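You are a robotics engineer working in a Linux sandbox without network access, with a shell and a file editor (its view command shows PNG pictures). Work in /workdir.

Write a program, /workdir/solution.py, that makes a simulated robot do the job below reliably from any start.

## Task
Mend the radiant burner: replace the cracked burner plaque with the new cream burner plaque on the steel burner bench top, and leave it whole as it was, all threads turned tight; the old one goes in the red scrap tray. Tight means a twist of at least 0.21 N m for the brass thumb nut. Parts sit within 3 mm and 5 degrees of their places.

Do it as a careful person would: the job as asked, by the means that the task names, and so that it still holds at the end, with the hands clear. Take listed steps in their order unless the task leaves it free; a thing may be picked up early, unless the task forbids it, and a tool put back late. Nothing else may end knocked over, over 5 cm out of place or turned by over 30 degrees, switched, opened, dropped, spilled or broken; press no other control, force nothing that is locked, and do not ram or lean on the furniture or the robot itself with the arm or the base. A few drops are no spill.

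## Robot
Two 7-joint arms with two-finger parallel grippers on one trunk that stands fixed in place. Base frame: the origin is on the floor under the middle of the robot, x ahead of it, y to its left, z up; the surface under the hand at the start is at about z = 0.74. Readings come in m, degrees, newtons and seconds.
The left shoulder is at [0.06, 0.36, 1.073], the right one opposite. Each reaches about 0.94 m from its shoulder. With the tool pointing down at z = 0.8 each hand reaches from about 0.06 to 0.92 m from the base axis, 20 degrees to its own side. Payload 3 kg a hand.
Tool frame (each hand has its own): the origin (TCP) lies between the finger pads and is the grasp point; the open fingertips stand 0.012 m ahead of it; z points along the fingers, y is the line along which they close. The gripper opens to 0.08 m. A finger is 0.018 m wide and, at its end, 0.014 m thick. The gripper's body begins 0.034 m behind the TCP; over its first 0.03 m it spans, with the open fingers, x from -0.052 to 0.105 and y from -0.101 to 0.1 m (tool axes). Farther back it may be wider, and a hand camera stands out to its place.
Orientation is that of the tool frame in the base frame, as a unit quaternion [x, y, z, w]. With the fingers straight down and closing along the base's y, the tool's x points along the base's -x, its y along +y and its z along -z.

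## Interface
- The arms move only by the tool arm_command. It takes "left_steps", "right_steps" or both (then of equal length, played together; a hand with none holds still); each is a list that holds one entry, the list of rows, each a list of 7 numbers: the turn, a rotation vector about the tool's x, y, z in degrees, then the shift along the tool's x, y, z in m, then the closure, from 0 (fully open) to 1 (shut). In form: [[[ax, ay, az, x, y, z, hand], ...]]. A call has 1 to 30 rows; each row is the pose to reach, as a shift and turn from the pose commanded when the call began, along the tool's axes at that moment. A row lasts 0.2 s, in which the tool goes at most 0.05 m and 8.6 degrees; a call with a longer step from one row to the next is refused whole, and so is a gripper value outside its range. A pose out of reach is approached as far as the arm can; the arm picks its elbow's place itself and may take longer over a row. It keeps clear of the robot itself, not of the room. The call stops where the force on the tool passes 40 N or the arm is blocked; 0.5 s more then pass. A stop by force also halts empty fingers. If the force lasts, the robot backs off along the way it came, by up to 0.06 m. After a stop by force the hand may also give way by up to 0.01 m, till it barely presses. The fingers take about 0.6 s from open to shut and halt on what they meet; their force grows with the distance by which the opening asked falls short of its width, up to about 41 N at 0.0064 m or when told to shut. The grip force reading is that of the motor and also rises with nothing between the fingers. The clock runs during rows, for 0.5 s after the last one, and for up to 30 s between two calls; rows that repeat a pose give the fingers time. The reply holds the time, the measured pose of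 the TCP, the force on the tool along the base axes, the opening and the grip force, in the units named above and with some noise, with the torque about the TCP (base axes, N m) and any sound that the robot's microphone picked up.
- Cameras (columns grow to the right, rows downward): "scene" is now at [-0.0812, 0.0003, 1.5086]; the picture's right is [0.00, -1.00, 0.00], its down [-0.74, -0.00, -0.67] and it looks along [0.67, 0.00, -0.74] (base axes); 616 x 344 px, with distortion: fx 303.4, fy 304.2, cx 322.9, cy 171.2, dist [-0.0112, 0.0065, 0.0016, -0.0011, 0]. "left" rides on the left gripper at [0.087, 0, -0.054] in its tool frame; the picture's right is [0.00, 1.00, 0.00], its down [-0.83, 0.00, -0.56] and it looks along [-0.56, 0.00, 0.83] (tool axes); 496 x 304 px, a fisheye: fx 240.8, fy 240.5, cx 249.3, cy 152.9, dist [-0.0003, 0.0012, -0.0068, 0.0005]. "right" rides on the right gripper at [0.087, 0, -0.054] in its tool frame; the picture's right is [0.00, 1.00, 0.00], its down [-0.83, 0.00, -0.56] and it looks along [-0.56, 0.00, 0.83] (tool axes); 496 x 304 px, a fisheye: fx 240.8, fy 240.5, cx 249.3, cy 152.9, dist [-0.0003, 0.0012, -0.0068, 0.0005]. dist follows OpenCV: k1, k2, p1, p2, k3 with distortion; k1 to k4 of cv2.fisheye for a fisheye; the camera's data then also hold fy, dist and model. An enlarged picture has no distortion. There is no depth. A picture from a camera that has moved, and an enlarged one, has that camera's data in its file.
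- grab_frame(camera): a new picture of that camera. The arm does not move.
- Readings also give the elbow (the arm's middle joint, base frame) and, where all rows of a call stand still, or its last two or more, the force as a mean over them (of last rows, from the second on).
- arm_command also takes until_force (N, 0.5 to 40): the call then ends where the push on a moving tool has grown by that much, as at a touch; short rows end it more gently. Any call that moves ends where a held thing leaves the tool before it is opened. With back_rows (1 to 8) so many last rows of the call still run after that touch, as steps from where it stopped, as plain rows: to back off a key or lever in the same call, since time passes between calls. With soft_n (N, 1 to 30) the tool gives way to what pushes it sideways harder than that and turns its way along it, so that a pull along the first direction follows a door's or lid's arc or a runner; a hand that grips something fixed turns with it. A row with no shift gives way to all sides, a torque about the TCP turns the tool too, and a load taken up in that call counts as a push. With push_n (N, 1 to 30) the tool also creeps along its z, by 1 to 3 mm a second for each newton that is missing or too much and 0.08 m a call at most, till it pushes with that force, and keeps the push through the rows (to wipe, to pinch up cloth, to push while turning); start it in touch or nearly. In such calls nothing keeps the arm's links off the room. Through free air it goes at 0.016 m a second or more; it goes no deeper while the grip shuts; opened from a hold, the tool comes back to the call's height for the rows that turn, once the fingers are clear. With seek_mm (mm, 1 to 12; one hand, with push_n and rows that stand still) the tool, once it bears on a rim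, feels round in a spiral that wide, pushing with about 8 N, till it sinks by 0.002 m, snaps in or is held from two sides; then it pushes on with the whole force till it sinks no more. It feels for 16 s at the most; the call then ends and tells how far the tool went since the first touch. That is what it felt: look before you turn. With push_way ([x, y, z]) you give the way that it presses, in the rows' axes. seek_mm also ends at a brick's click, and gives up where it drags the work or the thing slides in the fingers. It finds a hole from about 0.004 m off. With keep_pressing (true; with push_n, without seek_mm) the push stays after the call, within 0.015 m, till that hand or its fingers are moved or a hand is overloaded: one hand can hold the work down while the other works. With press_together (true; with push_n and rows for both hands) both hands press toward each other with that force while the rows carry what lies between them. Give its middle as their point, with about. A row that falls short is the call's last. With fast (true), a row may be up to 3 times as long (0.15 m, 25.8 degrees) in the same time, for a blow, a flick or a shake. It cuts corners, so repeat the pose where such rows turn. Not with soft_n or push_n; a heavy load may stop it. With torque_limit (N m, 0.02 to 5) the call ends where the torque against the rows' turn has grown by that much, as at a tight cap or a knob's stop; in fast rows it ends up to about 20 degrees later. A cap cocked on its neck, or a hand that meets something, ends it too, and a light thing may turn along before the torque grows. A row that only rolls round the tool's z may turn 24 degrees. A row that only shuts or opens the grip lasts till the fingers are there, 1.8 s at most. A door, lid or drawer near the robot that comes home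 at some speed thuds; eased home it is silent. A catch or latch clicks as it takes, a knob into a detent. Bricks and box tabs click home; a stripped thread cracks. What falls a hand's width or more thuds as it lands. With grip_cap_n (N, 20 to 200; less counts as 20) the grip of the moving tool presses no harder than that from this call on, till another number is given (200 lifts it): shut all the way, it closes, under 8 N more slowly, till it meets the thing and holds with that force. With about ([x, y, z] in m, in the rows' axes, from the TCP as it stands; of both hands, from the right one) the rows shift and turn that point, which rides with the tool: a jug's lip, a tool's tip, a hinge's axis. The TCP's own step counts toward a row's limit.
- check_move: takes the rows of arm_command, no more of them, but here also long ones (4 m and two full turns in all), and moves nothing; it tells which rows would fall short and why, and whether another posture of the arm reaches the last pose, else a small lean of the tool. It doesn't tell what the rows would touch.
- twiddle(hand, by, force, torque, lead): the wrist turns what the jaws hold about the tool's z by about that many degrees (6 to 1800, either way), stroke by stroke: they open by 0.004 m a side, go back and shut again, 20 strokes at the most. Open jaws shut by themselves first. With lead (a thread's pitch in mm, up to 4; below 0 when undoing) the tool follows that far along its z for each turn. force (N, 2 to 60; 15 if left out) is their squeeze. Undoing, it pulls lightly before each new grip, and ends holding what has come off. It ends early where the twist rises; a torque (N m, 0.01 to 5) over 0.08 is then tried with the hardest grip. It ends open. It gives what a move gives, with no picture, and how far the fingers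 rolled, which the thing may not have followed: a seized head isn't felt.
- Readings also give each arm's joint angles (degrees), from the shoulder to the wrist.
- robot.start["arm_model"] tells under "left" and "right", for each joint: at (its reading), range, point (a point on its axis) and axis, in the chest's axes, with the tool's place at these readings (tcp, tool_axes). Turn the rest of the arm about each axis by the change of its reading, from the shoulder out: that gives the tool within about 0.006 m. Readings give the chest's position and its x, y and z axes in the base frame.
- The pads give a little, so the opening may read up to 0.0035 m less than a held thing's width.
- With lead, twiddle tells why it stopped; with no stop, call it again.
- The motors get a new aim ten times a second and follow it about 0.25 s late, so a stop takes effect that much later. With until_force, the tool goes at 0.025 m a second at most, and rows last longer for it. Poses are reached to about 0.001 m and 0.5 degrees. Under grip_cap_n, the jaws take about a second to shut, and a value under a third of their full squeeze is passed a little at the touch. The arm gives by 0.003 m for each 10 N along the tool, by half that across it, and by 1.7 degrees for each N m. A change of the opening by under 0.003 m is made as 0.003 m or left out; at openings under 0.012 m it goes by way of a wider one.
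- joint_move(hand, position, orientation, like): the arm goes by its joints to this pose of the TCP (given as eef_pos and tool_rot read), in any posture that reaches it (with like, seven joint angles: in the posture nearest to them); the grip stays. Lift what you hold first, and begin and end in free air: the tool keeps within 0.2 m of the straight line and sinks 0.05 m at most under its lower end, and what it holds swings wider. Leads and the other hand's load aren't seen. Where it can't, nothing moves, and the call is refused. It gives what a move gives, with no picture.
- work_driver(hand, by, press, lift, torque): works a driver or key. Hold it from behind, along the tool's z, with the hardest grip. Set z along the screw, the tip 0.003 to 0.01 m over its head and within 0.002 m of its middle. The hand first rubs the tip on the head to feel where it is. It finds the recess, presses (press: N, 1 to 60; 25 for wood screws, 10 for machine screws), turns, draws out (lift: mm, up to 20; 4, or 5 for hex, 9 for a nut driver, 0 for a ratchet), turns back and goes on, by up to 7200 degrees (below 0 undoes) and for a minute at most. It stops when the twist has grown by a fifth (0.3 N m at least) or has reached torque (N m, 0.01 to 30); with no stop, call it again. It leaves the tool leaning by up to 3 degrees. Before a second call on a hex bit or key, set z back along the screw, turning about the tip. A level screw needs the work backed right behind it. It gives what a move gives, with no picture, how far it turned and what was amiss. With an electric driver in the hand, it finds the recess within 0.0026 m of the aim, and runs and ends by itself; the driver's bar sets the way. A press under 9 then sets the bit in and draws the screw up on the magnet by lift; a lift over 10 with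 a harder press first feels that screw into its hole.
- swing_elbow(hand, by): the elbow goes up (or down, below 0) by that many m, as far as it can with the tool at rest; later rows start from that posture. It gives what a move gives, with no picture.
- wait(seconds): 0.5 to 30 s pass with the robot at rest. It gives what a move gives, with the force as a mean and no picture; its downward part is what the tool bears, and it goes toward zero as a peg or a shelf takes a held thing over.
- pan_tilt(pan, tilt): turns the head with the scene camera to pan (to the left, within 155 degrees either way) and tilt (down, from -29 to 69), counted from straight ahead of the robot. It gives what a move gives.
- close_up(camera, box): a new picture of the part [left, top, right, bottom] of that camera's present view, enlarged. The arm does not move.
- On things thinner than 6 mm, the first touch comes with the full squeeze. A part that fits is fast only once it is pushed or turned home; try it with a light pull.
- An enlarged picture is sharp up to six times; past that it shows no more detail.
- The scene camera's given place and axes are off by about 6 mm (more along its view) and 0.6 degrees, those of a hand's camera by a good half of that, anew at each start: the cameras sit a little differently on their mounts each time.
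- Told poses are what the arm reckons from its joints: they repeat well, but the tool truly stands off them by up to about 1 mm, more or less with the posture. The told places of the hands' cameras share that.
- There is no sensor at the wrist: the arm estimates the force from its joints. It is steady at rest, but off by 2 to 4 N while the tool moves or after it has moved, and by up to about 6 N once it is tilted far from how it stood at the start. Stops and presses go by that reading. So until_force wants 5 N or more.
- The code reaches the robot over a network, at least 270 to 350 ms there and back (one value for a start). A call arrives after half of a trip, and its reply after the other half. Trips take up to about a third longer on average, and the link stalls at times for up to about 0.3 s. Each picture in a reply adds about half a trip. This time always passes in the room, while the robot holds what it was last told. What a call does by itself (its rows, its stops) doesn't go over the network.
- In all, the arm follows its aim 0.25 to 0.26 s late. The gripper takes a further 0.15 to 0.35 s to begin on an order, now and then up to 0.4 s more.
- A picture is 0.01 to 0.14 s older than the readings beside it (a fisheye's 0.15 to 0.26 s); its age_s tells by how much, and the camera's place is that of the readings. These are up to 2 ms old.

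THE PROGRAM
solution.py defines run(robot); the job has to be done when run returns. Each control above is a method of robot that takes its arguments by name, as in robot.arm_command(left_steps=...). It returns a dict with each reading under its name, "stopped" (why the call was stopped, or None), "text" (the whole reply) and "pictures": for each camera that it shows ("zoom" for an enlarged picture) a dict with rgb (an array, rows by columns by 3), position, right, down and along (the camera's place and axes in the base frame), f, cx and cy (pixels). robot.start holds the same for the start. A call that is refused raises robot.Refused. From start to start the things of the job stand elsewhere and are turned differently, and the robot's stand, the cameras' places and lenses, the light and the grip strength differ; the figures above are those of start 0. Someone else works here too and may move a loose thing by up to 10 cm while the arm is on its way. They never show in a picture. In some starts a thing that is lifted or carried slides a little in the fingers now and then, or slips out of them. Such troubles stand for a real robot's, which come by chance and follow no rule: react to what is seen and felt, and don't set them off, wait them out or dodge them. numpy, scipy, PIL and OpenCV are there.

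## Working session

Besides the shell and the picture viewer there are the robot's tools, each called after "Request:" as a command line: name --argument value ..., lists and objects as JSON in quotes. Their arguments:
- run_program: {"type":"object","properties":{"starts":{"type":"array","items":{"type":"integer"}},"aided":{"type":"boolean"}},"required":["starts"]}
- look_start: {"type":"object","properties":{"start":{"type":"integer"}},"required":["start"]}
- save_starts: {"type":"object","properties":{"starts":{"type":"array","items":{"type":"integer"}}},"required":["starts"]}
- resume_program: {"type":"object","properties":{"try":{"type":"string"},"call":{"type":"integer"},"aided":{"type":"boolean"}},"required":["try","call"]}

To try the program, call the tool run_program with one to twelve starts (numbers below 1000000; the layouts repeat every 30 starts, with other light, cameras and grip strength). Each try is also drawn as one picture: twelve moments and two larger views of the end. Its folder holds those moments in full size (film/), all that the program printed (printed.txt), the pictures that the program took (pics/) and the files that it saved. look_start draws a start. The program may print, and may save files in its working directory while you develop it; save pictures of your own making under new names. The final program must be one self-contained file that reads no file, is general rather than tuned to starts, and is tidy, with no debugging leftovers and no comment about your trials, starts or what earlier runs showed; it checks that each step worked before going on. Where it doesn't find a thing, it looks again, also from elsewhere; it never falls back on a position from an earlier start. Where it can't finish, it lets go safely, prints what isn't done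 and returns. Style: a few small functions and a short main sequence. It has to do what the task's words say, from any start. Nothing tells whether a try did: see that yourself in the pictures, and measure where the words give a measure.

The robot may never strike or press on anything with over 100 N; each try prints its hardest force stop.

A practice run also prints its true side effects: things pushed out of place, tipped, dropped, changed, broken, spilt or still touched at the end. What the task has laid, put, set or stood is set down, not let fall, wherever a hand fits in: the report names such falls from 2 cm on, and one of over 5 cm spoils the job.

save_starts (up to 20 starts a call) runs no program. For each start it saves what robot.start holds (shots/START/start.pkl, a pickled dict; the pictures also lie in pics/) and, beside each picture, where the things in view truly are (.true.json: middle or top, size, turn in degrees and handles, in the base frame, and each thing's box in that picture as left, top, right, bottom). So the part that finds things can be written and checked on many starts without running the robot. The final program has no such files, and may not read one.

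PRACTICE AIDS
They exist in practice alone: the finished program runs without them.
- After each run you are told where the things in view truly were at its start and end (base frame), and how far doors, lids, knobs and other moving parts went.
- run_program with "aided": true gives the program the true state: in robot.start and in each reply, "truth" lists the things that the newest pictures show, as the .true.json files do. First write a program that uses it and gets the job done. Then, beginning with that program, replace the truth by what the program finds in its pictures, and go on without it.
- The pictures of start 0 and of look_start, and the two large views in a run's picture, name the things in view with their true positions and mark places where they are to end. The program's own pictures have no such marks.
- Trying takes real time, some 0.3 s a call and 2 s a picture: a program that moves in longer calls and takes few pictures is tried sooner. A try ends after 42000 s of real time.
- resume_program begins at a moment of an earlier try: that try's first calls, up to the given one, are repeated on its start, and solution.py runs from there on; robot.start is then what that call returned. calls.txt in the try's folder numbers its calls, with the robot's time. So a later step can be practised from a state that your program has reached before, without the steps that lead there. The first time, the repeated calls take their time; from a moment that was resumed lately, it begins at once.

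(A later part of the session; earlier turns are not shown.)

View /workdir/runs/002_start1/pics/000_scene.png

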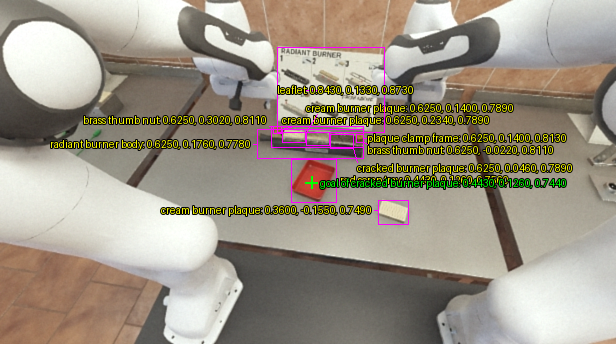

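```bash
cd /workdir; cat > tab.py <<'E'
import json,pickle,numpy as np,cv2
for s in range(30):
    T={}
    for c in ['scene','left','right']:
        for t in json.load(open(f'shots/{s}/pics/000_{c}.true.json'))['things']:
            if 'centre' in t: T[(t['name'],tuple(t['centre']))]=t
    d=pickle.load(open(f'shots/{s}/start.pkl','rb'))
    print('==',s,d['left_eef_pos'],d['right_eef_pos'],d['head pan, tilt'],d['chest position'])
    for k in sorted(T):
        t=T[k]; print('   ',t['name'],t['centre'],t['size'],t['yaw'],t['tilt'])
E
python3 tab.py
python3 -c "
import pickle,numpy as np,cv2
for g in range(3):
  ims=[pickle.load(open(f'shots/{s}/start.pkl','rb'))['pictures']['scene']['rgb'] for s in range(g*10,g*10+10)]
  ims+= [ims[0]*0]*2
  cv2.imwrite(f'/tmp/m{g}.png',np.vstack([np.hstack(ims[i*3:i*3+3]) for i in range(4)])[...,::-1])
"
```

```text
== 0 [0.4702, 0.2651, 1.0382] [0.4805, -0.0676, 1.0162] [0.2, 47.9] [-0.0, 0.0, 1.073]
    brass thumb nut [0.725, -0.022, 0.811] [0.028, 0.028, 0.018] -90.0 0
    brass thumb nut [0.725, 0.302, 0.811] [0.028, 0.028, 0.018] -90.0 0
    cracked burner plaque [0.725, 0.046, 0.789] [0.088, 0.054, 0.018] -90.0 0
    cream burner plaque [0.559, -0.143, 0.749] [0.088, 0.054, 0.018] 106.0 0
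    cream burner plaque [0.725, 0.14, 0.789] [0.088, 0.054, 0.018] -90.0 0
    cream burner plaque [0.725, 0.234, 0.789] [0.088, 0.054, 0.018] -90.0 0
    plaque clamp frame [0.725, 0.14, 0.813] [0.356, 0.06, 0.031] -90.0 0
    radiant burner body [0.725, 0.176, 0.778] [0.432, 0.076, 0.077] -90.0 0
    red scrap tray [0.522, 0.165, 0.756] [0.15, 0.115, 0.032] 45.0 0
== 1 [0.5251, 0.3244, 1.0134] [0.5683, -0.1304, 1.0177] [8.1, 52.1] [-0.0001, -0.0002, 1.073]
    brass thumb nut [0.625, -0.022, 0.811] [0.028, 0.028, 0.018] -90.0 0
    brass thumb nut [0.625, 0.302, 0.811] [0.028, 0.028, 0.018] -90.0 0
    cracked burner plaque [0.625, 0.046, 0.789] [0.088, 0.054, 0.018] -90.0 0
    cream burner plaque [0.36, -0.155, 0.749] [0.088, 0.054, 0.018] -104.0 0
    cream burner plaque [0.625, 0.14, 0.789] [0.088, 0.054, 0.018] -90.0 0
    cream burner plaque [0.625, 0.234, 0.789] [0.088, 0.054, 0.018] -90.0 0
    leaflet [0.843, 0.133, 0.873] [0.42, 0.193, 0.265] -92.0 0
    plaque clamp frame [0.625, 0.14, 0.813] [0.356, 0.06, 0.031] -90.0 0
    radiant burner body [0.625, 0.176, 0.778] [0.432, 0.076, 0.077] -90.0 0
    red scrap tray [0.443, 0.126, 0.756] [0.15, 0.115, 0.032] 165.0 0
== 2 [0.4444, 0.3339, 1.1071] [0.4078, -0.0442, 1.1] [11.3, 49.5] [-0.0001, -0.0001, 1.0729]
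    brass thumb nut [0.625, 0.028, 0.811] [0.028, 0.028, 0.018] -90.0 0
    brass thumb nut [0.625, 0.352, 0.811] [0.028, 0.028, 0.018] -90.0 0
    cracked burner plaque [0.625, 0.096, 0.789] [0.088, 0.054, 0.018] -90.0 0
    cream burner plaque [0.473, 0.021, 0.749] [0.088, 0.054, 0.018] 95.0 0
    cream burner plaque [0.625, 0.19, 0.789] [0.088, 0.054, 0.018] -90.0 0
    cream burner plaque [0.625, 0.284, 0.789] [0.088, 0.054, 0.018] -90.0 0
    plaque clamp frame [0.625, 0.19, 0.813] [0.356, 0.06, 0.031] -90.0 0
    radiant burner body [0.625, 0.226, 0.778] [0.432, 0.076, 0.077] -90.0 0
    red scrap tray [0.549, -0.138, 0.756] [0.15, 0.115, 0.032] 118.0 0
== 3 [0.5852, 0.3405, 1.1094] [0.5853, -0.2847, 1.1136] [0.3, 49.4] [-0.0002, 0.0001, 1.0731]
    brass thumb nut [0.625, -0.122, 0.811] [0.028, 0.028, 0.018] -90.0 0
    brass thumb nut [0.625, 0.202, 0.811] [0.028, 0.028, 0.018] -90.0 0
    cracked burner plaque [0.625, -0.054, 0.789] [0.088, 0.054, 0.018] -90.0 0
    cream burner plaque [0.445, 0.088, 0.749] [0.088, 0.054, 0.018] 123.0 0
    cream burner plaque [0.625, 0.04, 0.789] [0.088, 0.054, 0.018] -90.0 0
    cream burner plaque [0.625, 0.134, 0.789] [0.088, 0.054, 0.018] -90.0 0
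    plaque clamp frame [0.625, 0.04, 0.813] [0.356, 0.06, 0.031] -90.0 0
    red scrap tray [0.653, -0.309, 0.756] [0.15, 0.115, 0.032] -98.0 0
== 4 [0.4782, 0.4027, 1.022] [0.6456, -0.1732, 1.0139] [6.5, 44.4] [-0.0002, 0.0, 1.0728]
    brass thumb nut [0.725, 0.028, 0.811] [0.028, 0.028, 0.018] -90.0 0
    brass thumb nut [0.725, 0.352, 0.811] [0.028, 0.028, 0.018] -90.0 0
    cracked burner plaque [0.725, 0.096, 0.789] [0.088, 0.054, 0.018] -90.0 0
    cream burner plaque [0.59, 0.064, 0.749] [0.088, 0.054, 0.018] 172.0 0
    cream burner plaque [0.725, 0.19, 0.789] [0.088, 0.054, 0.018] -90.0 0
    cream burner plaque [0.725, 0.284, 0.789] [0.088, 0.054, 0.018] -90.0 0
    plaque clamp frame [0.725, 0.19, 0.813] [0.356, 0.06, 0.031] -90.0 0
    radiant burner body [0.725, 0.226, 0.778] [0.432, 0.076, 0.077] -90.0 0
    red scrap tray [0.754, -0.077, 0.756] [0.15, 0.115, 0.032] 12.0 0
== 5 [0.5084, 0.4331, 1.0511] [0.6219, -0.1251, 1.0228] [5.4, 47.4] [0.0003, -0.0001, 1.073]
    brass thumb nut [0.625, 0.028, 0.811] [0.028, 0.028, 0.018] -90.0 0
    brass thumb nut [0.625, 0.352, 0.811] [0.028, 0.028, 0.018] -90.0 0
    cracked burner plaque [0.625, 0.096, 0.789] [0.088, 0.054, 0.018] -90.0 0
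    cream burner plaque [0.492, 0.004, 0.749] [0.088, 0.054, 0.018] -48.0 0
    cream burner plaque [0.625, 0.19, 0.789] [0.088, 0.054, 0.018] -90.0 0
    cream burner plaque [0.625, 0.284, 0.789] [0.088, 0.054, 0.018] -90.0 0
    leaflet [0.864, 0.305, 0.873] [0.42, 0.193, 0.265] -84.0 0
    plaque clamp frame [0.625, 0.19, 0.813] [0.356, 0.06, 0.031] -90.0 0
    radiant burner body [0.625, 0.226, 0.778] [0.432, 0.076, 0.077] -90.0 0
    red scrap tray [0.778, -0.018, 0.756] [0.15, 0.115, 0.032] -100.0 0
== 6 [0.5416, 0.2869, 1.0533] [0.5711, -0.1963, 1.0484] [-0.6, 46.1] [-0.0001, -0.0001, 1.0731]
    brass thumb nut [0.725, -0.072, 0.811] [0.028, 0.028, 0.018] -90.0 0
    brass thumb nut [0.725, 0.252, 0.811] [0.028, 0.028, 0.018] -90.0 0
    cracked burner plaque [0.725, -0.004, 0.789] [0.088, 0.054, 0.018] -90.0 0
    cream burner plaque [0.555, -0.082, 0.749] [0.088, 0.054, 0.018] 149.0 0
    cream burner plaque [0.725, 0.09, 0.789] [0.088, 0.054, 0.018] -90.0 0
    cream burner plaque [0.725, 0.184, 0.789] [0.088, 0.054, 0.018] -90.0 0
    plaque clamp frame [0.725, 0.09, 0.813] [0.356, 0.06, 0.031] -90.0 0
    radiant burner body [0.725, 0.126, 0.778] [0.432, 0.076, 0.077] -90.0 0
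    red scrap tray [0.739, -0.26, 0.756] [0.15, 0.115, 0.032] -74.0 0
== 7 [0.5001, 0.3025, 1.0285] [0.5393, -0.1252, 1.0823] [-3.4, 48.5] [0.0, 0.0, 1.073]
    brass thumb nut [0.725, -0.072, 0.811] [0.028, 0.028, 0.018] -90.0 0
    brass thumb nut [0.725, 0.252, 0.811] [0.028, 0.028, 0.018] -90.0 0
    cracked burner plaque [0.725, -0.004, 0.789] [0.088, 0.054, 0.018] -90.0 0
    cream burner plaque [0.443, -0.038, 0.749] [0.088, 0.054, 0.018] 124.0 0
    cream burner plaque [0.725, 0.09, 0.789] [0.088, 0.054, 0.018] -90.0 0
    cream burner plaque [0.725, 0.184, 0.789] [0.088, 0.054, 0.018] -90.0 0
    plaque clamp frame [0.725, 0.09, 0.813] [0.356, 0.06, 0.031] -90.0 0
    radiant burner body [0.725, 0.126, 0.778] [0.432, 0.076, 0.077] -90.0 0
    red scrap tray [0.708, -0.193, 0.756] [0.15, 0.115, 0.032] -166.0 0
== 8 [0.5514, 0.3639, 1.0616] [0.5842, -0.1563, 1.0327] [-0.8, 47.2] [-0.0, -0.0, 1.073]
    brass thumb nut [0.675, -0.022, 0.811] [0.028, 0.028, 0.018] -90.0 0
    brass thumb nut [0.675, 0.302, 0.811] [0.028, 0.028, 0.018] -90.0 0
    cracked burner plaque [0.675, 0.046, 0.789] [0.088, 0.054, 0.018] -90.0 0
    cream burner plaque [0.544, 0.174, 0.749] [0.088, 0.054, 0.018] -78.0 0
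    cream burner plaque [0.675, 0.14, 0.789] [0.088, 0.054, 0.018] -90.0 0
    cream burner plaque [0.675, 0.234, 0.789] [0.088, 0.054, 0.018] -90.0 0
    plaque clamp frame [0.675, 0.14, 0.813] [0.356, 0.06, 0.031] -90.0 0
    radiant burner body [0.675, 0.176, 0.778] [0.432, 0.076, 0.077] -90.0 0
    red scrap tray [0.621, -0.169, 0.756] [0.15, 0.115, 0.032] -104.0 0
== 9 [0.5102, 0.221, 1.0855] [0.5365, -0.2552, 1.046] [-3.8, 44.8] [0.0001, 0.0001, 1.0729]
    brass thumb nut [0.725, -0.122, 0.811] [0.028, 0.028, 0.018] -90.0 0
    brass thumb nut [0.725, 0.202, 0.811] [0.028, 0.028, 0.018] -90.0 0
    cracked burner plaque [0.725, -0.054, 0.789] [0.088, 0.054, 0.018] -90.0 0
    cream burner plaque [0.604, 0.145, 0.749] [0.088, 0.054, 0.018] -154.0 0
    cream burner plaque [0.725, 0.04, 0.789] [0.088, 0.054, 0.018] -90.0 0
    cream burner plaque [0.725, 0.134, 0.789] [0.088, 0.054, 0.018] -90.0 0
    plaque clamp frame [0.725, 0.04, 0.813] [0.356, 0.06, 0.031] -90.0 0
    radiant burner body [0.725, 0.076, 0.778] [0.432, 0.076, 0.077] -90.0 0
    red scrap tray [0.771, -0.289, 0.756] [0.15, 0.115, 0.032] -113.0 0
== 10 [0.5332, 0.1332, 1.0945] [0.475, -0.2168, 1.0409] [-14.5, 46.6] [-0.0001, -0.0001, 1.073]
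    brass thumb nut [0.675, -0.172, 0.811] [0.028, 0.028, 0.018] -90.0 0
    brass thumb nut [0.675, 0.152, 0.811] [0.028, 0.028, 0.018] -90.0 0
    cracked burner plaque [0.675, -0.104, 0.789] [0.088, 0.054, 0.018] -90.0 0
    cream burner plaque [0.437, -0.296, 0.749] [0.088, 0.054, 0.018] -154.0 0
    cream burner plaque [0.675, -0.01, 0.789] [0.088, 0.054, 0.018] -90.0 0
    cream burner plaque [0.675, 0.084, 0.789] [0.088, 0.054, 0.018] -90.0 0
    leaflet [0.853, -0.01, 0.873] [0.42, 0.193, 0.265] -84.0 0
    plaque clamp frame [0.675, -0.01, 0.813] [0.356, 0.06, 0.031] -90.0 0
    radiant burner body [0.675, 0.026, 0.778] [0.432, 0.076, 0.077] -90.0 0
    red scrap tray [0.779, -0.332, 0.756] [0.15, 0.115, 0.032] -81.0 0
== 11 [0.5159, 0.4154, 1.0833] [0.4833, -0.0392, 1.0217] [11.8, 47.9] [-0.0003, -0.0, 1.073]
    brass thumb nut [0.675, 0.028, 0.811] [0.028, 0.028, 0.018] -90.0 0
    brass thumb nut [0.675, 0.352, 0.811] [0.028, 0.028, 0.018] -90.0 0
    cracked burner plaque [0.675, 0.096, 0.789] [0.088, 0.054, 0.018] -90.0 0
    cream burner plaque [0.526, 0.26, 0.749] [0.088, 0.054, 0.018] -28.0 0
    cream burner plaque [0.675, 0.19, 0.789] [0.088, 0.054, 0.018] -90.0 0
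    cream burner plaque [0.675, 0.284, 0.789] [0.088, 0.054, 0.018] -90.0 0
    plaque clamp frame [0.675, 0.19, 0.813] [0.356, 0.06, 0.031] -90.0 0
    radiant burner body [0.675, 0.226, 0.778] [0.432, 0.076, 0.077] -90.0 0
    red scrap tray [0.593, -0.134, 0.756] [0.15, 0.115, 0.032] 18.0 0
== 12 [0.5207, 0.4021, 1.1145] [0.5671, -0.1299, 1.0778] [-1.9, 49.7] [-0.0001, -0.0001, 1.073]
    brass thumb nut [0.625, -0.022, 0.811] [0.028, 0.028, 0.018] -90.0 0
    brass thumb nut [0.625, 0.302, 0.811] [0.028, 0.028, 0.018] -90.0 0
    cracked burner plaque [0.625, 0.046, 0.789] [0.088, 0.054, 0.018] -90.0 0
    cream burner plaque [0.463, 0.134, 0.749] [0.088, 0.054, 0.018] -64.0 0
    cream burner plaque [0.625, 0.14, 0.789] [0.088, 0.054, 0.018] -90.0 0
    cream burner plaque [0.625, 0.234, 0.789] [0.088, 0.054, 0.018] -90.0 0
    leaflet [0.892, 0.016, 0.873] [0.42, 0.193, 0.265] -96.0 0
    plaque clamp frame [0.625, 0.14, 0.813] [0.356, 0.06, 0.031] -90.0 0
    radiant burner body [0.625, 0.176, 0.778] [0.432, 0.076, 0.077] -90.0 0
    red scrap tray [0.636, -0.167, 0.756] [0.15, 0.115, 0.032] -121.0 0
== 13 [0.5488, 0.2342, 1.1062] [0.6108, -0.3275, 1.0779] [-3.1, 45.2] [-0.0, -0.0, 1.0731]
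    brass thumb nut [0.725, -0.172, 0.811] [0.028, 0.028, 0.018] -90.0 0
    brass thumb nut [0.725, 0.152, 0.811] [0.028, 0.028, 0.018] -90.0 0
    cracked burner plaque [0.725, -0.104, 0.789] [0.088, 0.054, 0.018] -90.0 0
    cream burner plaque [0.58, -0.077, 0.749] [0.088, 0.054, 0.018] 18.0 0
    cream burner plaque [0.725, -0.01, 0.789] [0.088, 0.054, 0.018] -90.0 0
    cream burner plaque [0.725, 0.084, 0.789] [0.088, 0.054, 0.018] -90.0 0
    plaque clamp frame [0.725, -0.01, 0.813] [0.356, 0.06, 0.031] -90.0 0
    red scrap tray [0.83, -0.356, 0.756] [0.15, 0.115, 0.032] -113.0 0
== 14 [0.4956, 0.3249, 1.0141] [0.5054, -0.128, 1.0949] [8.9, 45.6] [-0.0001, -0.0, 1.0729]
    brass thumb nut [0.725, -0.022, 0.811] [0.028, 0.028, 0.018] -90.0 0
    brass thumb nut [0.725, 0.302, 0.811] [0.028, 0.028, 0.018] -90.0 0
    cracked burner plaque [0.725, 0.046, 0.789] [0.088, 0.054, 0.018] -90.0 0
    cream burner plaque [0.569, -0.132, 0.749] [0.088, 0.054, 0.018] 101.0 0
    cream burner plaque [0.725, 0.14, 0.789] [0.088, 0.054, 0.018] -90.0 0
    cream burner plaque [0.725, 0.234, 0.789] [0.088, 0.054, 0.018] -90.0 0
    plaque clamp frame [0.725, 0.14, 0.813] [0.356, 0.06, 0.031] -90.0 0
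    radiant burner body [0.725, 0.176, 0.778] [0.432, 0.076, 0.077] -90.0 0
    red scrap tray [0.568, 0.121, 0.756] [0.15, 0.115, 0.032] 97.0 0
== 15 [0.5546, 0.2361, 1.038] [0.5206, -0.2951, 1.0286] [-22.4, 38.8] [0.0, 0.0001, 1.073]
    brass thumb nut [0.725, -0.122, 0.811] [0.028, 0.028, 0.018] -90.0 0
    brass thumb nut [0.725, 0.202, 0.811] [0.028, 0.028, 0.018] -90.0 0
    cracked burner plaque [0.725, -0.054, 0.789] [0.088, 0.054, 0.018] -90.0 0
    cream burner plaque [0.546, -0.274, 0.749] [0.088, 0.054, 0.018] 1.0 0
    cream burner plaque [0.725, 0.04, 0.789] [0.088, 0.054, 0.018] -90.0 0
    cream burner plaque [0.725, 0.134, 0.789] [0.088, 0.054, 0.018] -90.0 0
    leaflet [0.915, 0.138, 0.873] [0.42, 0.193, 0.265] -95.0 0
    plaque clamp frame [0.725, 0.04, 0.813] [0.356, 0.06, 0.031] -90.0 0
    radiant burner body [0.725, 0.076, 0.778] [0.432, 0.076, 0.077] -90.0 0
    red scrap tray [0.808, -0.296, 0.756] [0.15, 0.115, 0.032] -70.0 0
== 16 [0.5607, 0.2811, 1.0802] [0.5223, -0.1826, 1.078] [-2.7, 46.5] [0.0, 0.0, 1.073]
    brass thumb nut [0.775, -0.072, 0.811] [0.028, 0.028, 0.018] -90.0 0
    brass thumb nut [0.775, 0.252, 0.811] [0.028, 0.028, 0.018] -90.0 0
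    cracked burner plaque [0.775, -0.004, 0.789] [0.088, 0.054, 0.018] -90.0 0
    cream burner plaque [0.752, -0.178, 0.749] [0.088, 0.054, 0.018] -37.0 0
    cream burner plaque [0.775, 0.09, 0.789] [0.088, 0.054, 0.018] -90.0 0
    cream burner plaque [0.775, 0.184, 0.789] [0.088, 0.054, 0.018] -90.0 0
    plaque clamp frame [0.775, 0.09, 0.813] [0.356, 0.06, 0.031] -90.0 0
    radiant burner body [0.775, 0.126, 0.778] [0.432, 0.076, 0.077] -90.0 0
    red scrap tray [0.545, 0.003, 0.756] [0.15, 0.115, 0.032] 93.0 0
== 17 [0.5665, 0.3156, 1.0487] [0.5403, -0.1129, 1.0646] [4.1, 43.4] [0.0001, 0.0001, 1.073]
    brass thumb nut [0.775, -0.022, 0.811] [0.028, 0.028, 0.018] -90.0 0
    brass thumb nut [0.775, 0.302, 0.811] [0.028, 0.028, 0.018] -90.0 0
    cracked burner plaque [0.775, 0.046, 0.789] [0.088, 0.054, 0.018] -90.0 0
    cream burner plaque [0.656, -0.048, 0.749] [0.088, 0.054, 0.018] -122.0 0
    cream burner plaque [0.775, 0.14, 0.789] [0.088, 0.054, 0.018] -90.0 0
    cream burner plaque [0.775, 0.234, 0.789] [0.088, 0.054, 0.018] -90.0 0
    plaque clamp frame [0.775, 0.14, 0.813] [0.356, 0.06, 0.031] -90.0 0
    radiant burner body [0.775, 0.176, 0.778] [0.432, 0.076, 0.077] -90.0 0
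    red scrap tray [0.826, -0.178, 0.756] [0.15, 0.115, 0.032] -99.0 0
== 18 [0.5485, 0.3722, 1.0497] [0.5068, -0.1622, 1.0914] [-4.0, 46.8] [0.0001, 0.0, 1.0731]
    brass thumb nut [0.725, -0.072, 0.811] [0.028, 0.028, 0.018] -90.0 0
    brass thumb nut [0.725, 0.252, 0.811] [0.028, 0.028, 0.018] -90.0 0
    cracked burner plaque [0.725, -0.004, 0.789] [0.088, 0.054, 0.018] -90.0 0
    cream burner plaque [0.603, 0.091, 0.749] [0.088, 0.054, 0.018] 54.0 0
    cream burner plaque [0.725, 0.09, 0.789] [0.088, 0.054, 0.018] -90.0 0
    cream burner plaque [0.725, 0.184, 0.789] [0.088, 0.054, 0.018] -90.0 0
    plaque clamp frame [0.725, 0.09, 0.813] [0.356, 0.06, 0.031] -90.0 0
    radiant burner body [0.725, 0.126, 0.778] [0.432, 0.076, 0.077] -90.0 0
    red scrap tray [0.518, -0.217, 0.756] [0.15, 0.115, 0.032] 76.0 0
== 19 [0.463, 0.303, 1.006] [0.5287, -0.1604, 1.0614] [-4.3, 49.2] [-0.0001, 0.0001, 1.0732]
    brass thumb nut [0.625, -0.022, 0.811] [0.028, 0.028, 0.018] -90.0 0
    brass thumb nut [0.625, 0.302, 0.811] [0.028, 0.028, 0.018] -90.0 0
    cracked burner plaque [0.625, 0.046, 0.789] [0.088, 0.054, 0.018] -90.0 0
    cream burner plaque [0.476, -0.051, 0.749] [0.088, 0.054, 0.018] 19.0 0
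    cream burner plaque [0.625, 0.14, 0.789] [0.088, 0.054, 0.018] -90.0 0
    cream burner plaque [0.625, 0.234, 0.789] [0.088, 0.054, 0.018] -90.0 0
    leaflet [0.832, 0.273, 0.873] [0.42, 0.193, 0.265] -81.0 0
    plaque clamp frame [0.625, 0.14, 0.813] [0.356, 0.06, 0.031] -90.0 0
    radiant burner body [0.625, 0.176, 0.778] [0.432, 0.076, 0.077] -90.0 0
    red scrap tray [0.679, -0.233, 0.756] [0.15, 0.115, 0.032] -31.0 0
== 20 [0.4874, 0.2833, 1.0979] [0.5246, -0.105, 1.0474] [-1.1, 52.3] [0.0, 0.0, 1.0731]
    brass thumb nut [0.625, -0.022, 0.811] [0.028, 0.028, 0.018] -90.0 0
    brass thumb nut [0.625, 0.302, 0.811] [0.028, 0.028, 0.018] -90.0 0
    cracked burner plaque [0.625, 0.046, 0.789] [0.088, 0.054, 0.018] -90.0 0
    cream burner plaque [0.374, -0.034, 0.749] [0.088, 0.054, 0.018] -148.0 0
    cream burner plaque [0.625, 0.14, 0.789] [0.088, 0.054, 0.018] -90.0 0
    cream burner plaque [0.625, 0.234, 0.789] [0.088, 0.054, 0.018] -90.0 0
    plaque clamp frame [0.625, 0.14, 0.813] [0.356, 0.06, 0.031] -90.0 0
    radiant burner body [0.625, 0.176, 0.778] [0.432, 0.076, 0.077] -90.0 0
    red scrap tray [0.617, -0.144, 0.756] [0.15, 0.115, 0.032] -81.0 0
== 21 [0.5769, 0.2173, 1.0858] [0.5612, -0.2437, 1.1049] [-2.2, 46.8] [-0.0002, 0.0, 1.0729]
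    brass thumb nut [0.725, -0.122, 0.811] [0.028, 0.028, 0.018] -90.0 0
    brass thumb nut [0.725, 0.202, 0.811] [0.028, 0.028, 0.018] -90.0 0
    cracked burner plaque [0.725, -0.054, 0.789] [0.088, 0.054, 0.018] -90.0 0
    cream burner plaque [0.471, -0.155, 0.749] [0.088, 0.054, 0.018] -71.0 0
    cream burner plaque [0.725, 0.04, 0.789] [0.088, 0.054, 0.018] -90.0 0
    cream burner plaque [0.725, 0.134, 0.789] [0.088, 0.054, 0.018] -90.0 0
    plaque clamp frame [0.725, 0.04, 0.813] [0.356, 0.06, 0.031] -90.0 0
    radiant burner body [0.725, 0.076, 0.778] [0.432, 0.076, 0.077] -90.0 0
    red scrap tray [0.767, -0.318, 0.756] [0.15, 0.115, 0.032] -78.0 0
== 22 [0.6098, 0.1827, 1.0846] [0.4767, -0.2615, 1.0079] [-9.3, 50.5] [0.0001, 0.0001, 1.073]
    brass thumb nut [0.625, -0.172, 0.811] [0.028, 0.028, 0.018] -90.0 0
    brass thumb nut [0.625, 0.152, 0.811] [0.028, 0.028, 0.018] -90.0 0
    cracked burner plaque [0.625, -0.104, 0.789] [0.088, 0.054, 0.018] -90.0 0
    cream burner plaque [0.625, -0.01, 0.789] [0.088, 0.054, 0.018] -90.0 0
    cream burner plaque [0.625, 0.084, 0.789] [0.088, 0.054, 0.018] -90.0 0
    cream burner plaque [0.661, -0.327, 0.749] [0.088, 0.054, 0.018] -68.0 0
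    plaque clamp frame [0.625, -0.01, 0.813] [0.356, 0.06, 0.031] -90.0 0
    radiant burner body [0.625, 0.026, 0.778] [0.432, 0.076, 0.077] -90.0 0
    red scrap tray [0.426, -0.129, 0.756] [0.15, 0.115, 0.032] 37.0 0
== 23 [0.444, 0.2969, 1.058] [0.5605, -0.1095, 1.1072] [-1.3, 47.3] [-0.0001, 0.0002, 1.073]
    brass thumb nut [0.625, -0.072, 0.811] [0.028, 0.028, 0.018] -90.0 0
    brass thumb nut [0.625, 0.252, 0.811] [0.028, 0.028, 0.018] -90.0 0
    cracked burner plaque [0.625, -0.004, 0.789] [0.088, 0.054, 0.018] -90.0 0
    cream burner plaque [0.518, 0.165, 0.749] [0.088, 0.054, 0.018] 107.0 0
    cream burner plaque [0.625, 0.09, 0.789] [0.088, 0.054, 0.018] -90.0 0
    cream burner plaque [0.625, 0.184, 0.789] [0.088, 0.054, 0.018] -90.0 0
    plaque clamp frame [0.625, 0.09, 0.813] [0.356, 0.06, 0.031] -90.0 0
    radiant burner body [0.625, 0.126, 0.778] [0.432, 0.076, 0.077] -90.0 0
    red scrap tray [0.685, -0.209, 0.756] [0.15, 0.115, 0.032] -109.0 0
== 24 [0.4911, 0.2651, 1.0161] [0.5588, -0.2331, 1.0788] [-1.8, 49.2] [-0.0003, -0.0, 1.073]
    brass thumb nut [0.625, -0.072, 0.811] [0.028, 0.028, 0.018] -90.0 0
    brass thumb nut [0.625, 0.252, 0.811] [0.028, 0.028, 0.018] -90.0 0
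    cracked burner plaque [0.625, -0.004, 0.789] [0.088, 0.054, 0.018] -90.0 0
    cream burner plaque [0.498, 0.004, 0.749] [0.088, 0.054, 0.018] -53.0 0
    cream burner plaque [0.625, 0.09, 0.789] [0.088, 0.054, 0.018] -90.0 0
    cream burner plaque [0.625, 0.184, 0.789] [0.088, 0.054, 0.018] -90.0 0
    leaflet [0.821, 0.04, 0.873] [0.42, 0.193, 0.265] -86.0 0
    plaque clamp frame [0.625, 0.09, 0.813] [0.356, 0.06, 0.031] -90.0 0
    radiant burner body [0.625, 0.126, 0.778] [0.432, 0.076, 0.077] -90.0 0
    red scrap tray [0.596, -0.202, 0.756] [0.15, 0.115, 0.032] -87.0 0
== 25 [0.4984, 0.2556, 1.0662] [0.4826, -0.1782, 1.1139] [-0.3, 49.5] [0.0, -0.0, 1.0731]
    brass thumb nut [0.625, -0.022, 0.811] [0.028, 0.028, 0.018] -90.0 0
    brass thumb nut [0.625, 0.302, 0.811] [0.028, 0.028, 0.018] -90.0 0
    cracked burner plaque [0.625, 0.046, 0.789] [0.088, 0.054, 0.018] -90.0 0
    cream burner plaque [0.46, -0.077, 0.749] [0.088, 0.054, 0.018] 166.0 0
    cream burner plaque [0.625, 0.14, 0.789] [0.088, 0.054, 0.018] -90.0 0
    cream burner plaque [0.625, 0.234, 0.789] [0.088, 0.054, 0.018] -90.0 0
    plaque clamp frame [0.625, 0.14, 0.813] [0.356, 0.06, 0.031] -90.0 0
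    radiant burner body [0.625, 0.176, 0.778] [0.432, 0.076, 0.077] -90.0 0
    red scrap tray [0.631, -0.168, 0.756] [0.15, 0.115, 0.032] -45.0 0
== 26 [0.5974, 0.25, 1.0857] [0.5562, -0.2491, 1.0383] [2.4, 49.4] [-0.0, 0.0, 1.0732]
    brass thumb nut [0.675, -0.072, 0.811] [0.028, 0.028, 0.018] -90.0 0
    brass thumb nut [0.675, 0.252, 0.811] [0.028, 0.028, 0.018] -90.0 0
    cracked burner plaque [0.675, -0.004, 0.789] [0.088, 0.054, 0.018] -90.0 0
    cream burner plaque [0.43, -0.12, 0.749] [0.088, 0.054, 0.018] 47.0 0
    cream burner plaque [0.675, 0.09, 0.789] [0.088, 0.054, 0.018] -90.0 0
    cream burner plaque [0.675, 0.184, 0.789] [0.088, 0.054, 0.018] -90.0 0
    leaflet [0.925, 0.209, 0.873] [0.42, 0.193, 0.265] -85.0 0
    plaque clamp frame [0.675, 0.09, 0.813] [0.356, 0.06, 0.031] -90.0 0
    radiant burner body [0.675, 0.126, 0.778] [0.432, 0.076, 0.077] -90.0 0
    red scrap tray [0.802, -0.227, 0.756] [0.15, 0.115, 0.032] -75.0 0
== 27 [0.6169, 0.2322, 1.0337] [0.5084, -0.2444, 1.0935] [-6.4, 46.6] [0.0, -0.0002, 1.0733]
    brass thumb nut [0.725, -0.172, 0.811] [0.028, 0.028, 0.018] -90.0 0
    brass thumb nut [0.725, 0.152, 0.811] [0.028, 0.028, 0.018] -90.0 0
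    cracked burner plaque [0.725, -0.104, 0.789] [0.088, 0.054, 0.018] -90.0 0
    cream burner plaque [0.508, -0.012, 0.749] [0.088, 0.054, 0.018] 132.0 0
    cream burner plaque [0.725, -0.01, 0.789] [0.088, 0.054, 0.018] -90.0 0
    cream burner plaque [0.725, 0.084, 0.789] [0.088, 0.054, 0.018] -90.0 0
    plaque clamp frame [0.725, -0.01, 0.813] [0.356, 0.06, 0.031] -90.0 0
    radiant burner body [0.725, 0.026, 0.778] [0.432, 0.076, 0.077] -90.0 0
    red scrap tray [0.737, -0.356, 0.756] [0.15, 0.115, 0.032] 162.0 0
== 28 [0.4824, 0.1987, 1.0471] [0.632, -0.1754, 1.1067] [-5.0, 50.7] [-0.0001, -0.0, 1.073]
    brass thumb nut [0.625, -0.072, 0.811] [0.028, 0.028, 0.018] -90.0 0
    brass thumb nut [0.625, 0.252, 0.811] [0.028, 0.028, 0.018] -90.0 0
    cracked burner plaque [0.625, -0.004, 0.789] [0.088, 0.054, 0.018] -90.0 0
    cream burner plaque [0.482, 0.007, 0.749] [0.088, 0.054, 0.018] -146.0 0
    cream burner plaque [0.625, 0.09, 0.789] [0.088, 0.054, 0.018] -90.0 0
    cream burner plaque [0.625, 0.184, 0.789] [0.088, 0.054, 0.018] -90.0 0
    leaflet [0.867, 0.177, 0.873] [0.42, 0.193, 0.265] -100.0 0
    plaque clamp frame [0.625, 0.09, 0.813] [0.356, 0.06, 0.031] -90.0 0
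    radiant burner body [0.625, 0.126, 0.778] [0.432, 0.076, 0.077] -90.0 0
    red scrap tray [0.6, -0.212, 0.756] [0.15, 0.115, 0.032] -7.0 0
== 29 [0.5421, 0.3563, 1.087] [0.6061, -0.1134, 1.0688] [11.3, 48.8] [0.0, -0.0001, 1.073]
    brass thumb nut [0.625, 0.028, 0.811] [0.028, 0.028, 0.018] -90.0 0
    brass thumb nut [0.625, 0.352, 0.811] [0.028, 0.028, 0.018] -90.0 0
    cracked burner plaque [0.625, 0.096, 0.789] [0.088, 0.054, 0.018] -90.0 0
    cream burner plaque [0.482, -0.019, 0.749] [0.088, 0.054, 0.018] -20.0 0
    cream burner plaque [0.625, 0.19, 0.789] [0.088, 0.054, 0.018] -90.0 0
    cream burner plaque [0.625, 0.284, 0.789] [0.088, 0.054, 0.018] -90.0 0
    leaflet [0.798, 0.302, 0.873] [0.42, 0.193, 0.265] -91.0 0
    plaque clamp frame [0.625, 0.19, 0.813] [0.356, 0.06, 0.031] -90.0 0
    radiant burner body [0.625, 0.226, 0.778] [0.432, 0.076, 0.077] -90.0 0
    red scrap tray [0.743, -0.135, 0.756] [0.15, 0.115, 0.032] -113.0 0
```

View /tmp/m0.png

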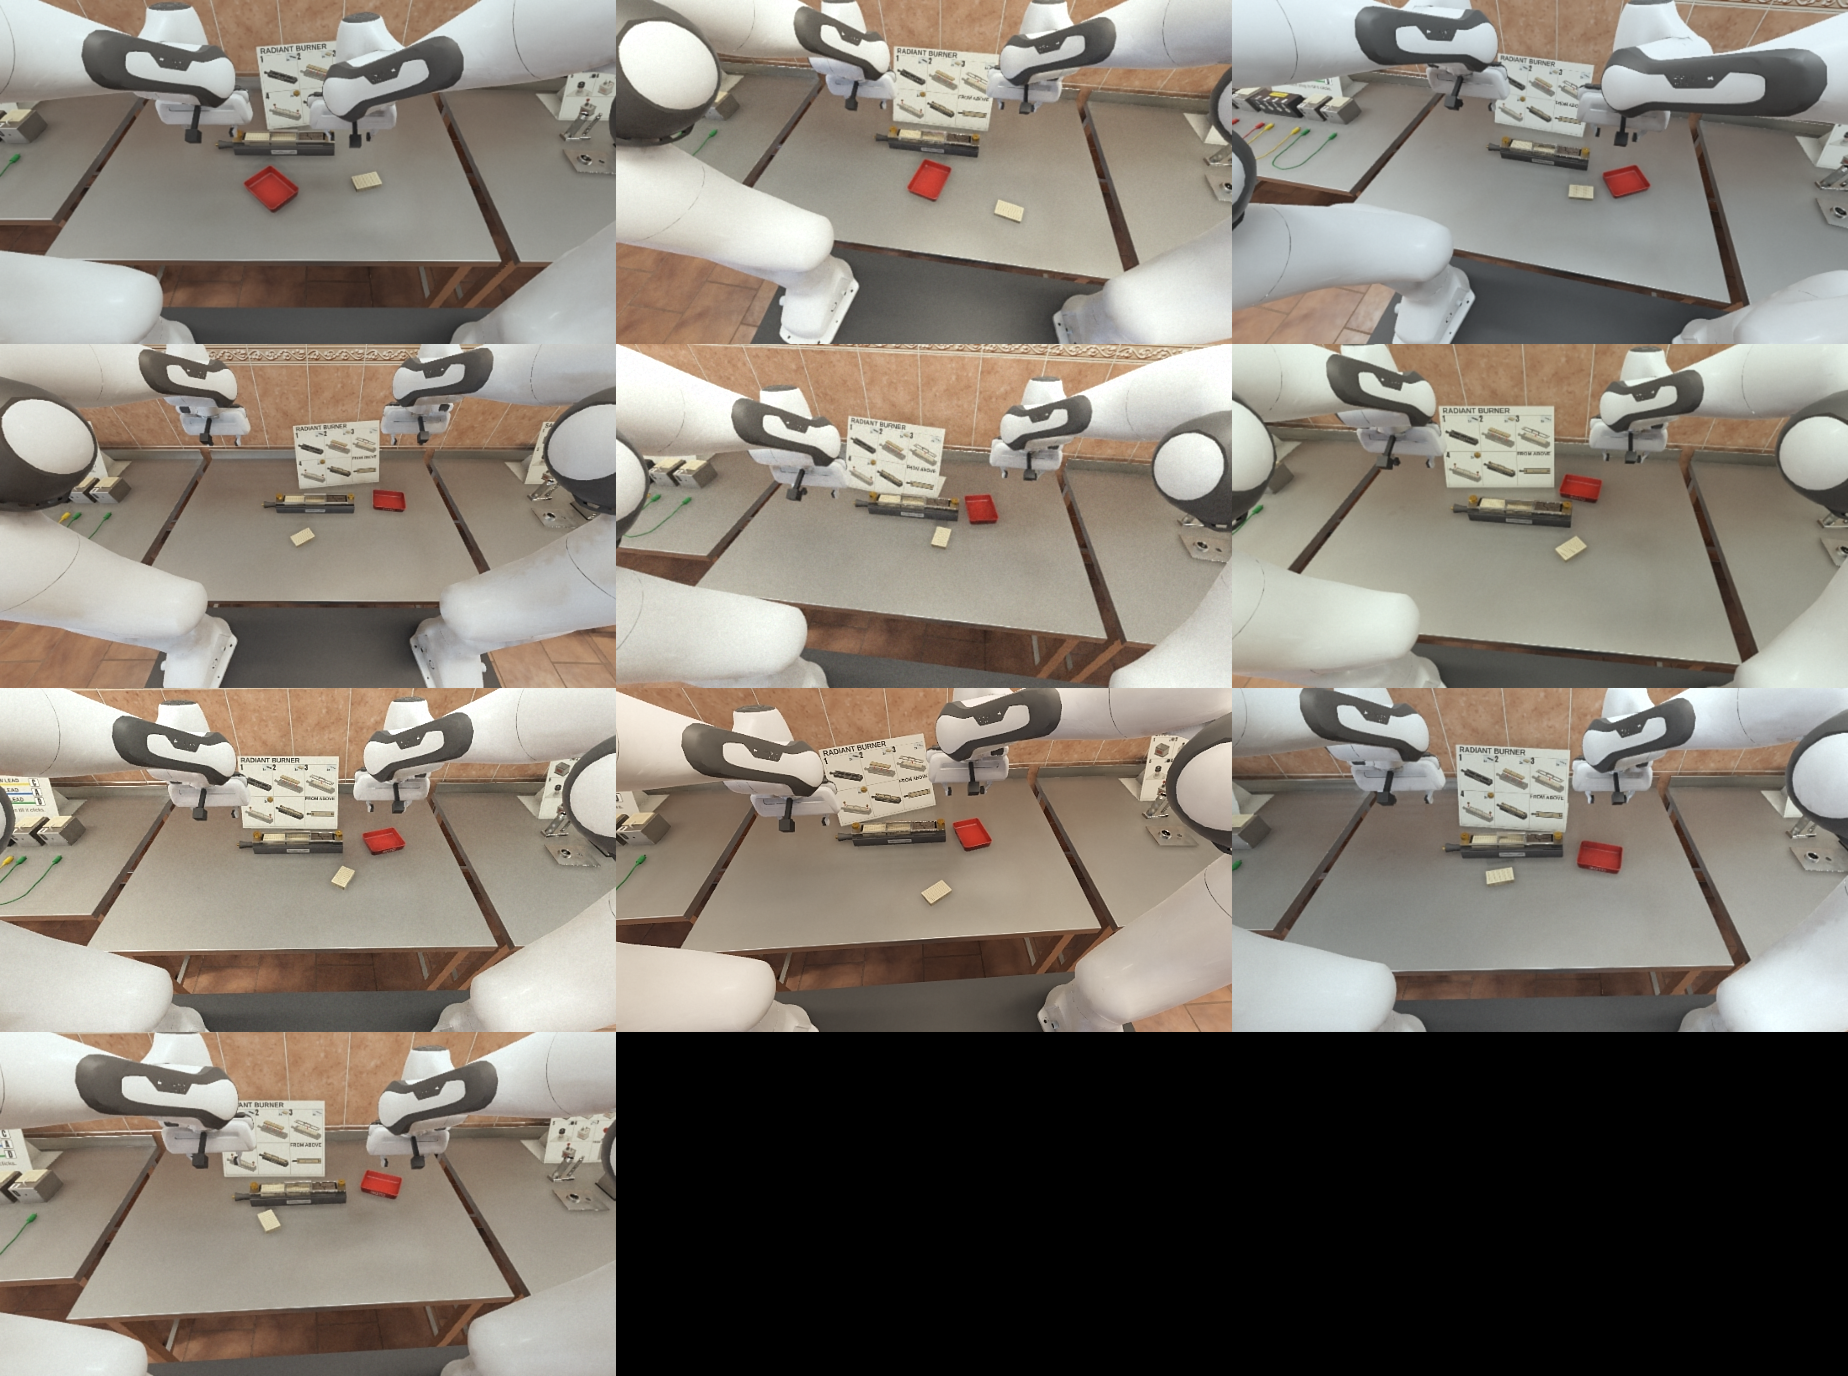

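```bash
cd /workdir; cat > base.py <<'E'
import numpy as np, cv2
from scipy.spatial.transform import Rotation as Rot

def down(yaw=0.0, pitch=0.0):
    """tool pointing down, turned by yaw about the vertical; pitch about tool y"""
    return Rot.from_euler('z', yaw, degrees=True) * Rot.from_quat([0, 1, 0, 0]) * Rot.from_euler('y', pitch, degrees=True)

class Arm:
    def __init__(s, robot, side):
        s.r, s.side = robot, side
        s.last = robot.start
        s.p = np.array(robot.start[side + '_eef_pos']); s.R = Rot.from_quat(robot.start[side + '_tool_rot'])
        s.g = 0.0
    def sync(s):
        s.p = np.array(s.last[s.side + '_eef_pos']); s.R = Rot.from_quat(s.last[s.side + '_tool_rot'])
    def go(s, p=None, R=None, g=None, step=0.04, hold=0, **kw):
        p = s.p if p is None else np.array(p, float); R = s.R if R is None else R
        g = s.g if g is None else g
        d = s.R.inv().apply(p - s.p); w = (s.R.inv() * R).as_rotvec(degrees=True)
        n = max(1, int(np.ceil(max(np.linalg.norm(d) / step, np.linalg.norm(w) / 8))))
        if n + hold > 30:
            s.go((p + s.p) / 2, s.R * Rot.from_rotvec(w / 2, degrees=True), g, step)
            return s.go(p, R, g, step, hold, **kw)
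        rows = [[*map(float, w * k / n), *map(float, d * k / n), float(g)] for k in range(1, n + 1)]
        rows += [rows[-1]] * hold
        s.last = s.r.arm_command(**{s.side + '_steps': [rows]}, **kw)
        s.p, s.R, s.g = p, R, g
        print('>>', np.round(p, 4), g, kw); s.show()
        return s.last
    def show(s):
        print('\n'.join('     ' + l for l in s.last['text'].split('\n') if not l.startswith(('chest', 'head', 'left' if s.side == 'right' else 'right'))))
E
cat > ex.py <<'E'
def run(robot):
    print(robot.start['truth'])
    R = Arm(robot, 'right'); L = Arm(robot, 'left')
    r = robot.close_up(camera='scene', box=[270, 40, 400, 140])
    print(r.keys(), r['text'])
    print({k: v for k, v in r['pictures']['zoom'].items() if k != 'rgb'}, r['pictures']['zoom']['rgb'].shape)
    r = L.go([0.45, 0.45, 1.05])
    print(r.keys(), r['pictures'].keys())
    R.go([0.62, 0.14, 1.0], down(0, -30))
    robot.grab_frame(camera='right')
    robot.close_up(camera='right', box=[100, 100, 400, 304])
    R.go([0.66, 0.02, 0.89], down(0))
    robot.grab_frame(camera='right')
    robot.close_up(camera='right', box=[150, 60, 350, 200])
    R.go([0.66, 0.14, 0.89], down(0))
    robot.grab_frame(camera='right')
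    robot.close_up(camera='right', box=[150, 60, 350, 200])
    R.go([0.625, 0.0, 0.89], down(90))
    robot.grab_frame(camera='right')
    robot.close_up(camera='right', box=[150, 60, 350, 200])
    R.go([0.55, 0.0, 0.84], down(0, -30))
    robot.grab_frame(camera='right')
    robot.close_up(camera='right', box=[150, 100, 400, 260])
E
cat base.py ex.py > solution.py
```

```text
(no output)
```

Request:
run_program --starts '[1]' --aided true

```text
start 1: the program ran to its end; ended at 20 s after 17 calls; force stops 0; side effects: none; picture: runs/004_start1/film.png
truly, at the start (base frame, m): cream burner plaque middle [0.625, 0.234, 0.789], turned -90.0 degrees; cream burner plaque middle [0.625, 0.14, 0.789], turned -90.0 degrees; cream burner plaque middle [0.36, -0.155, 0.749], turned -104.0 degrees; plaque clamp frame middle [0.625, 0.14, 0.813], turned -90.0 degrees; brass thumb nut middle [0.625, 0.302, 0.811], turned -90.0 degrees; brass thumb nut middle [0.625, -0.022, 0.811], turned -90.0 degrees; cracked burner plaque middle [0.625, 0.046, 0.789], turned -90.0 degrees; red scrap tray top [0.443, 0.126, 0.744], turned 165.0 degrees; radiant burner body middle [0.625, 0.176, 0.778], turned -90.0 degrees; red scrap tray middle [0.443, 0.126, 0.756], turned 165.0 degrees; leaflet middle [0.843, 0.133, 0.873], turned -92.0 degrees
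truly, at the end (base frame, m): cream burner plaque middle [0.625, 0.234, 0.789], turned -90.0 degrees; cream burner plaque middle [0.625, 0.14, 0.789], turned -90.0 degrees; cream burner plaque middle [0.36, -0.155, 0.749], turned -104.0 degrees; plaque clamp frame middle [0.625, 0.14, 0.813], turned -90.0 degrees; brass thumb nut middle [0.625, 0.302, 0.811], turned -90.0 degrees; brass thumb nut middle [0.625, -0.022, 0.811], turned -90.0 degrees; cracked burner plaque middle [0.625, 0.046, 0.789], turned -90.0 degrees; red scrap tray top [0.443, 0.126, 0.744], turned 165.0 degrees; radiant burner body middle [0.625, 0.176, 0.778], turned -90.0 degrees; red scrap tray middle [0.443, 0.126, 0.756], turned 165.0 degrees; leaflet middle [0.843, 0.133, 0.873], turned -92.0 degrees
force', 'right_joint angles', 'right_elbow', "left joints allow a turn about the tool's z of", 'chest position', 'chest axes', 'head pan, tilt', 'truth', 'pictures']) dict_keys([])
>> [0.62 0.14 1.  ] 0.0 {}
     clock: 5.0
     right_eef_pos: [0.62, 0.1397, 0.9999]
     right_tool_rot: [0.002, 0.966, 0.0, 0.258]
     right_contact_force: [0.3, -1.2, -0.9]
     right_wrist_torque: [0.13, 0.01, -0.22]
     right_width: 0.0801
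     right_finger_force: 0.0
     right_joint angles: [42.5, 30.6, 2.3, 92.4, -34.9, 40.1, 68.3]
     right_elbow: [0.2292, -0.201, 1.303]
     right joints allow a turn about the tool's z of: [100.0, -290.0]
>> [0.66 0.02 0.89] 0.0 {}
     clock: 8.5
     right_eef_pos: [0.6602, 0.0208, 0.8888]
     right_tool_rot: [-0.002, 1.0, -0.001, 0.002]
     right_contact_force: [0.7, -2.0, -2.1]
     right_wrist_torque: [-0.01, 0.17, -0.08]
     right_width: 0.0801
     right_finger_force: 0.0
     right_joint angles: [22.3, 40.8, 12.6, 87.0, -10.4, 53.3, 38.1]
     right_elbow: [0.3001, -0.2421, 1.2599]
     right joints allow a turn about the tool's z of: [100.0, -270.0]
>> [0.66 0.14 0.89] 0.0 {}
     clock: 10.9
     right_eef_pos: [0.6601, 0.1397, 0.8905]
     right_tool_rot: [-0.001, 1.0, -0.002, 0.002]
     right_contact_force: [3.3, -2.1, -0.1]
     right_wrist_torque: [0.15, 0.39, -0.11]
     right_width: 0.0801
     right_finger_force: 0.0
     right_joint angles: [33.1, 57.0, 12.0, 57.6, -11.3, 66.4, 44.2]
     right_elbow: [0.3097, -0.177, 1.177]
     right joints allow a turn about the tool's z of: [80.0, -260.0]
>> [0.625 0.    0.89 ] 0.0 {}
     clock: 15.2
     right_eef_pos: [0.6248, 0.0005, 0.8896]
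     right_tool_rot: [0.707, -0.707, 0.003, -0.001]
     right_contact_force: [2.4, -0.8, -0.9]
     right_wrist_torque: [0.08, 0.35, -0.07]
     right_width: 0.0801
     right_finger_force: 0.1
     right_joint angles: [8.2, 36.7, 28.2, 98.4, -22.0, 50.2, -44.2]
     right_elbow: [0.299, -0.2859, 1.2829]
     right joints allow a turn about the tool's z of: [200.0, -180.0]
>> [0.55 0.   0.84] 0.0 {}
     clock: 19.3
     right_eef_pos: [0.5505, 0.0003, 0.8399]
     right_tool_rot: [0.001, 0.966, 0.0, 0.257]
     right_contact_force: [-0.8, -0.9, -0.8]
     right_wrist_torque: [-0.23, -0.18, -0.04]
     right_width: 0.0801
     right_finger_force: 0.1
     right_joint angles: [64.6, 30.8, -30.6, 125.5, -44.0, 5.7, 83.9]
     right_elbow: [0.1939, -0.1772, 1.308]
     right joints allow a turn about the tool's z of: [120.0, -310.0]
```

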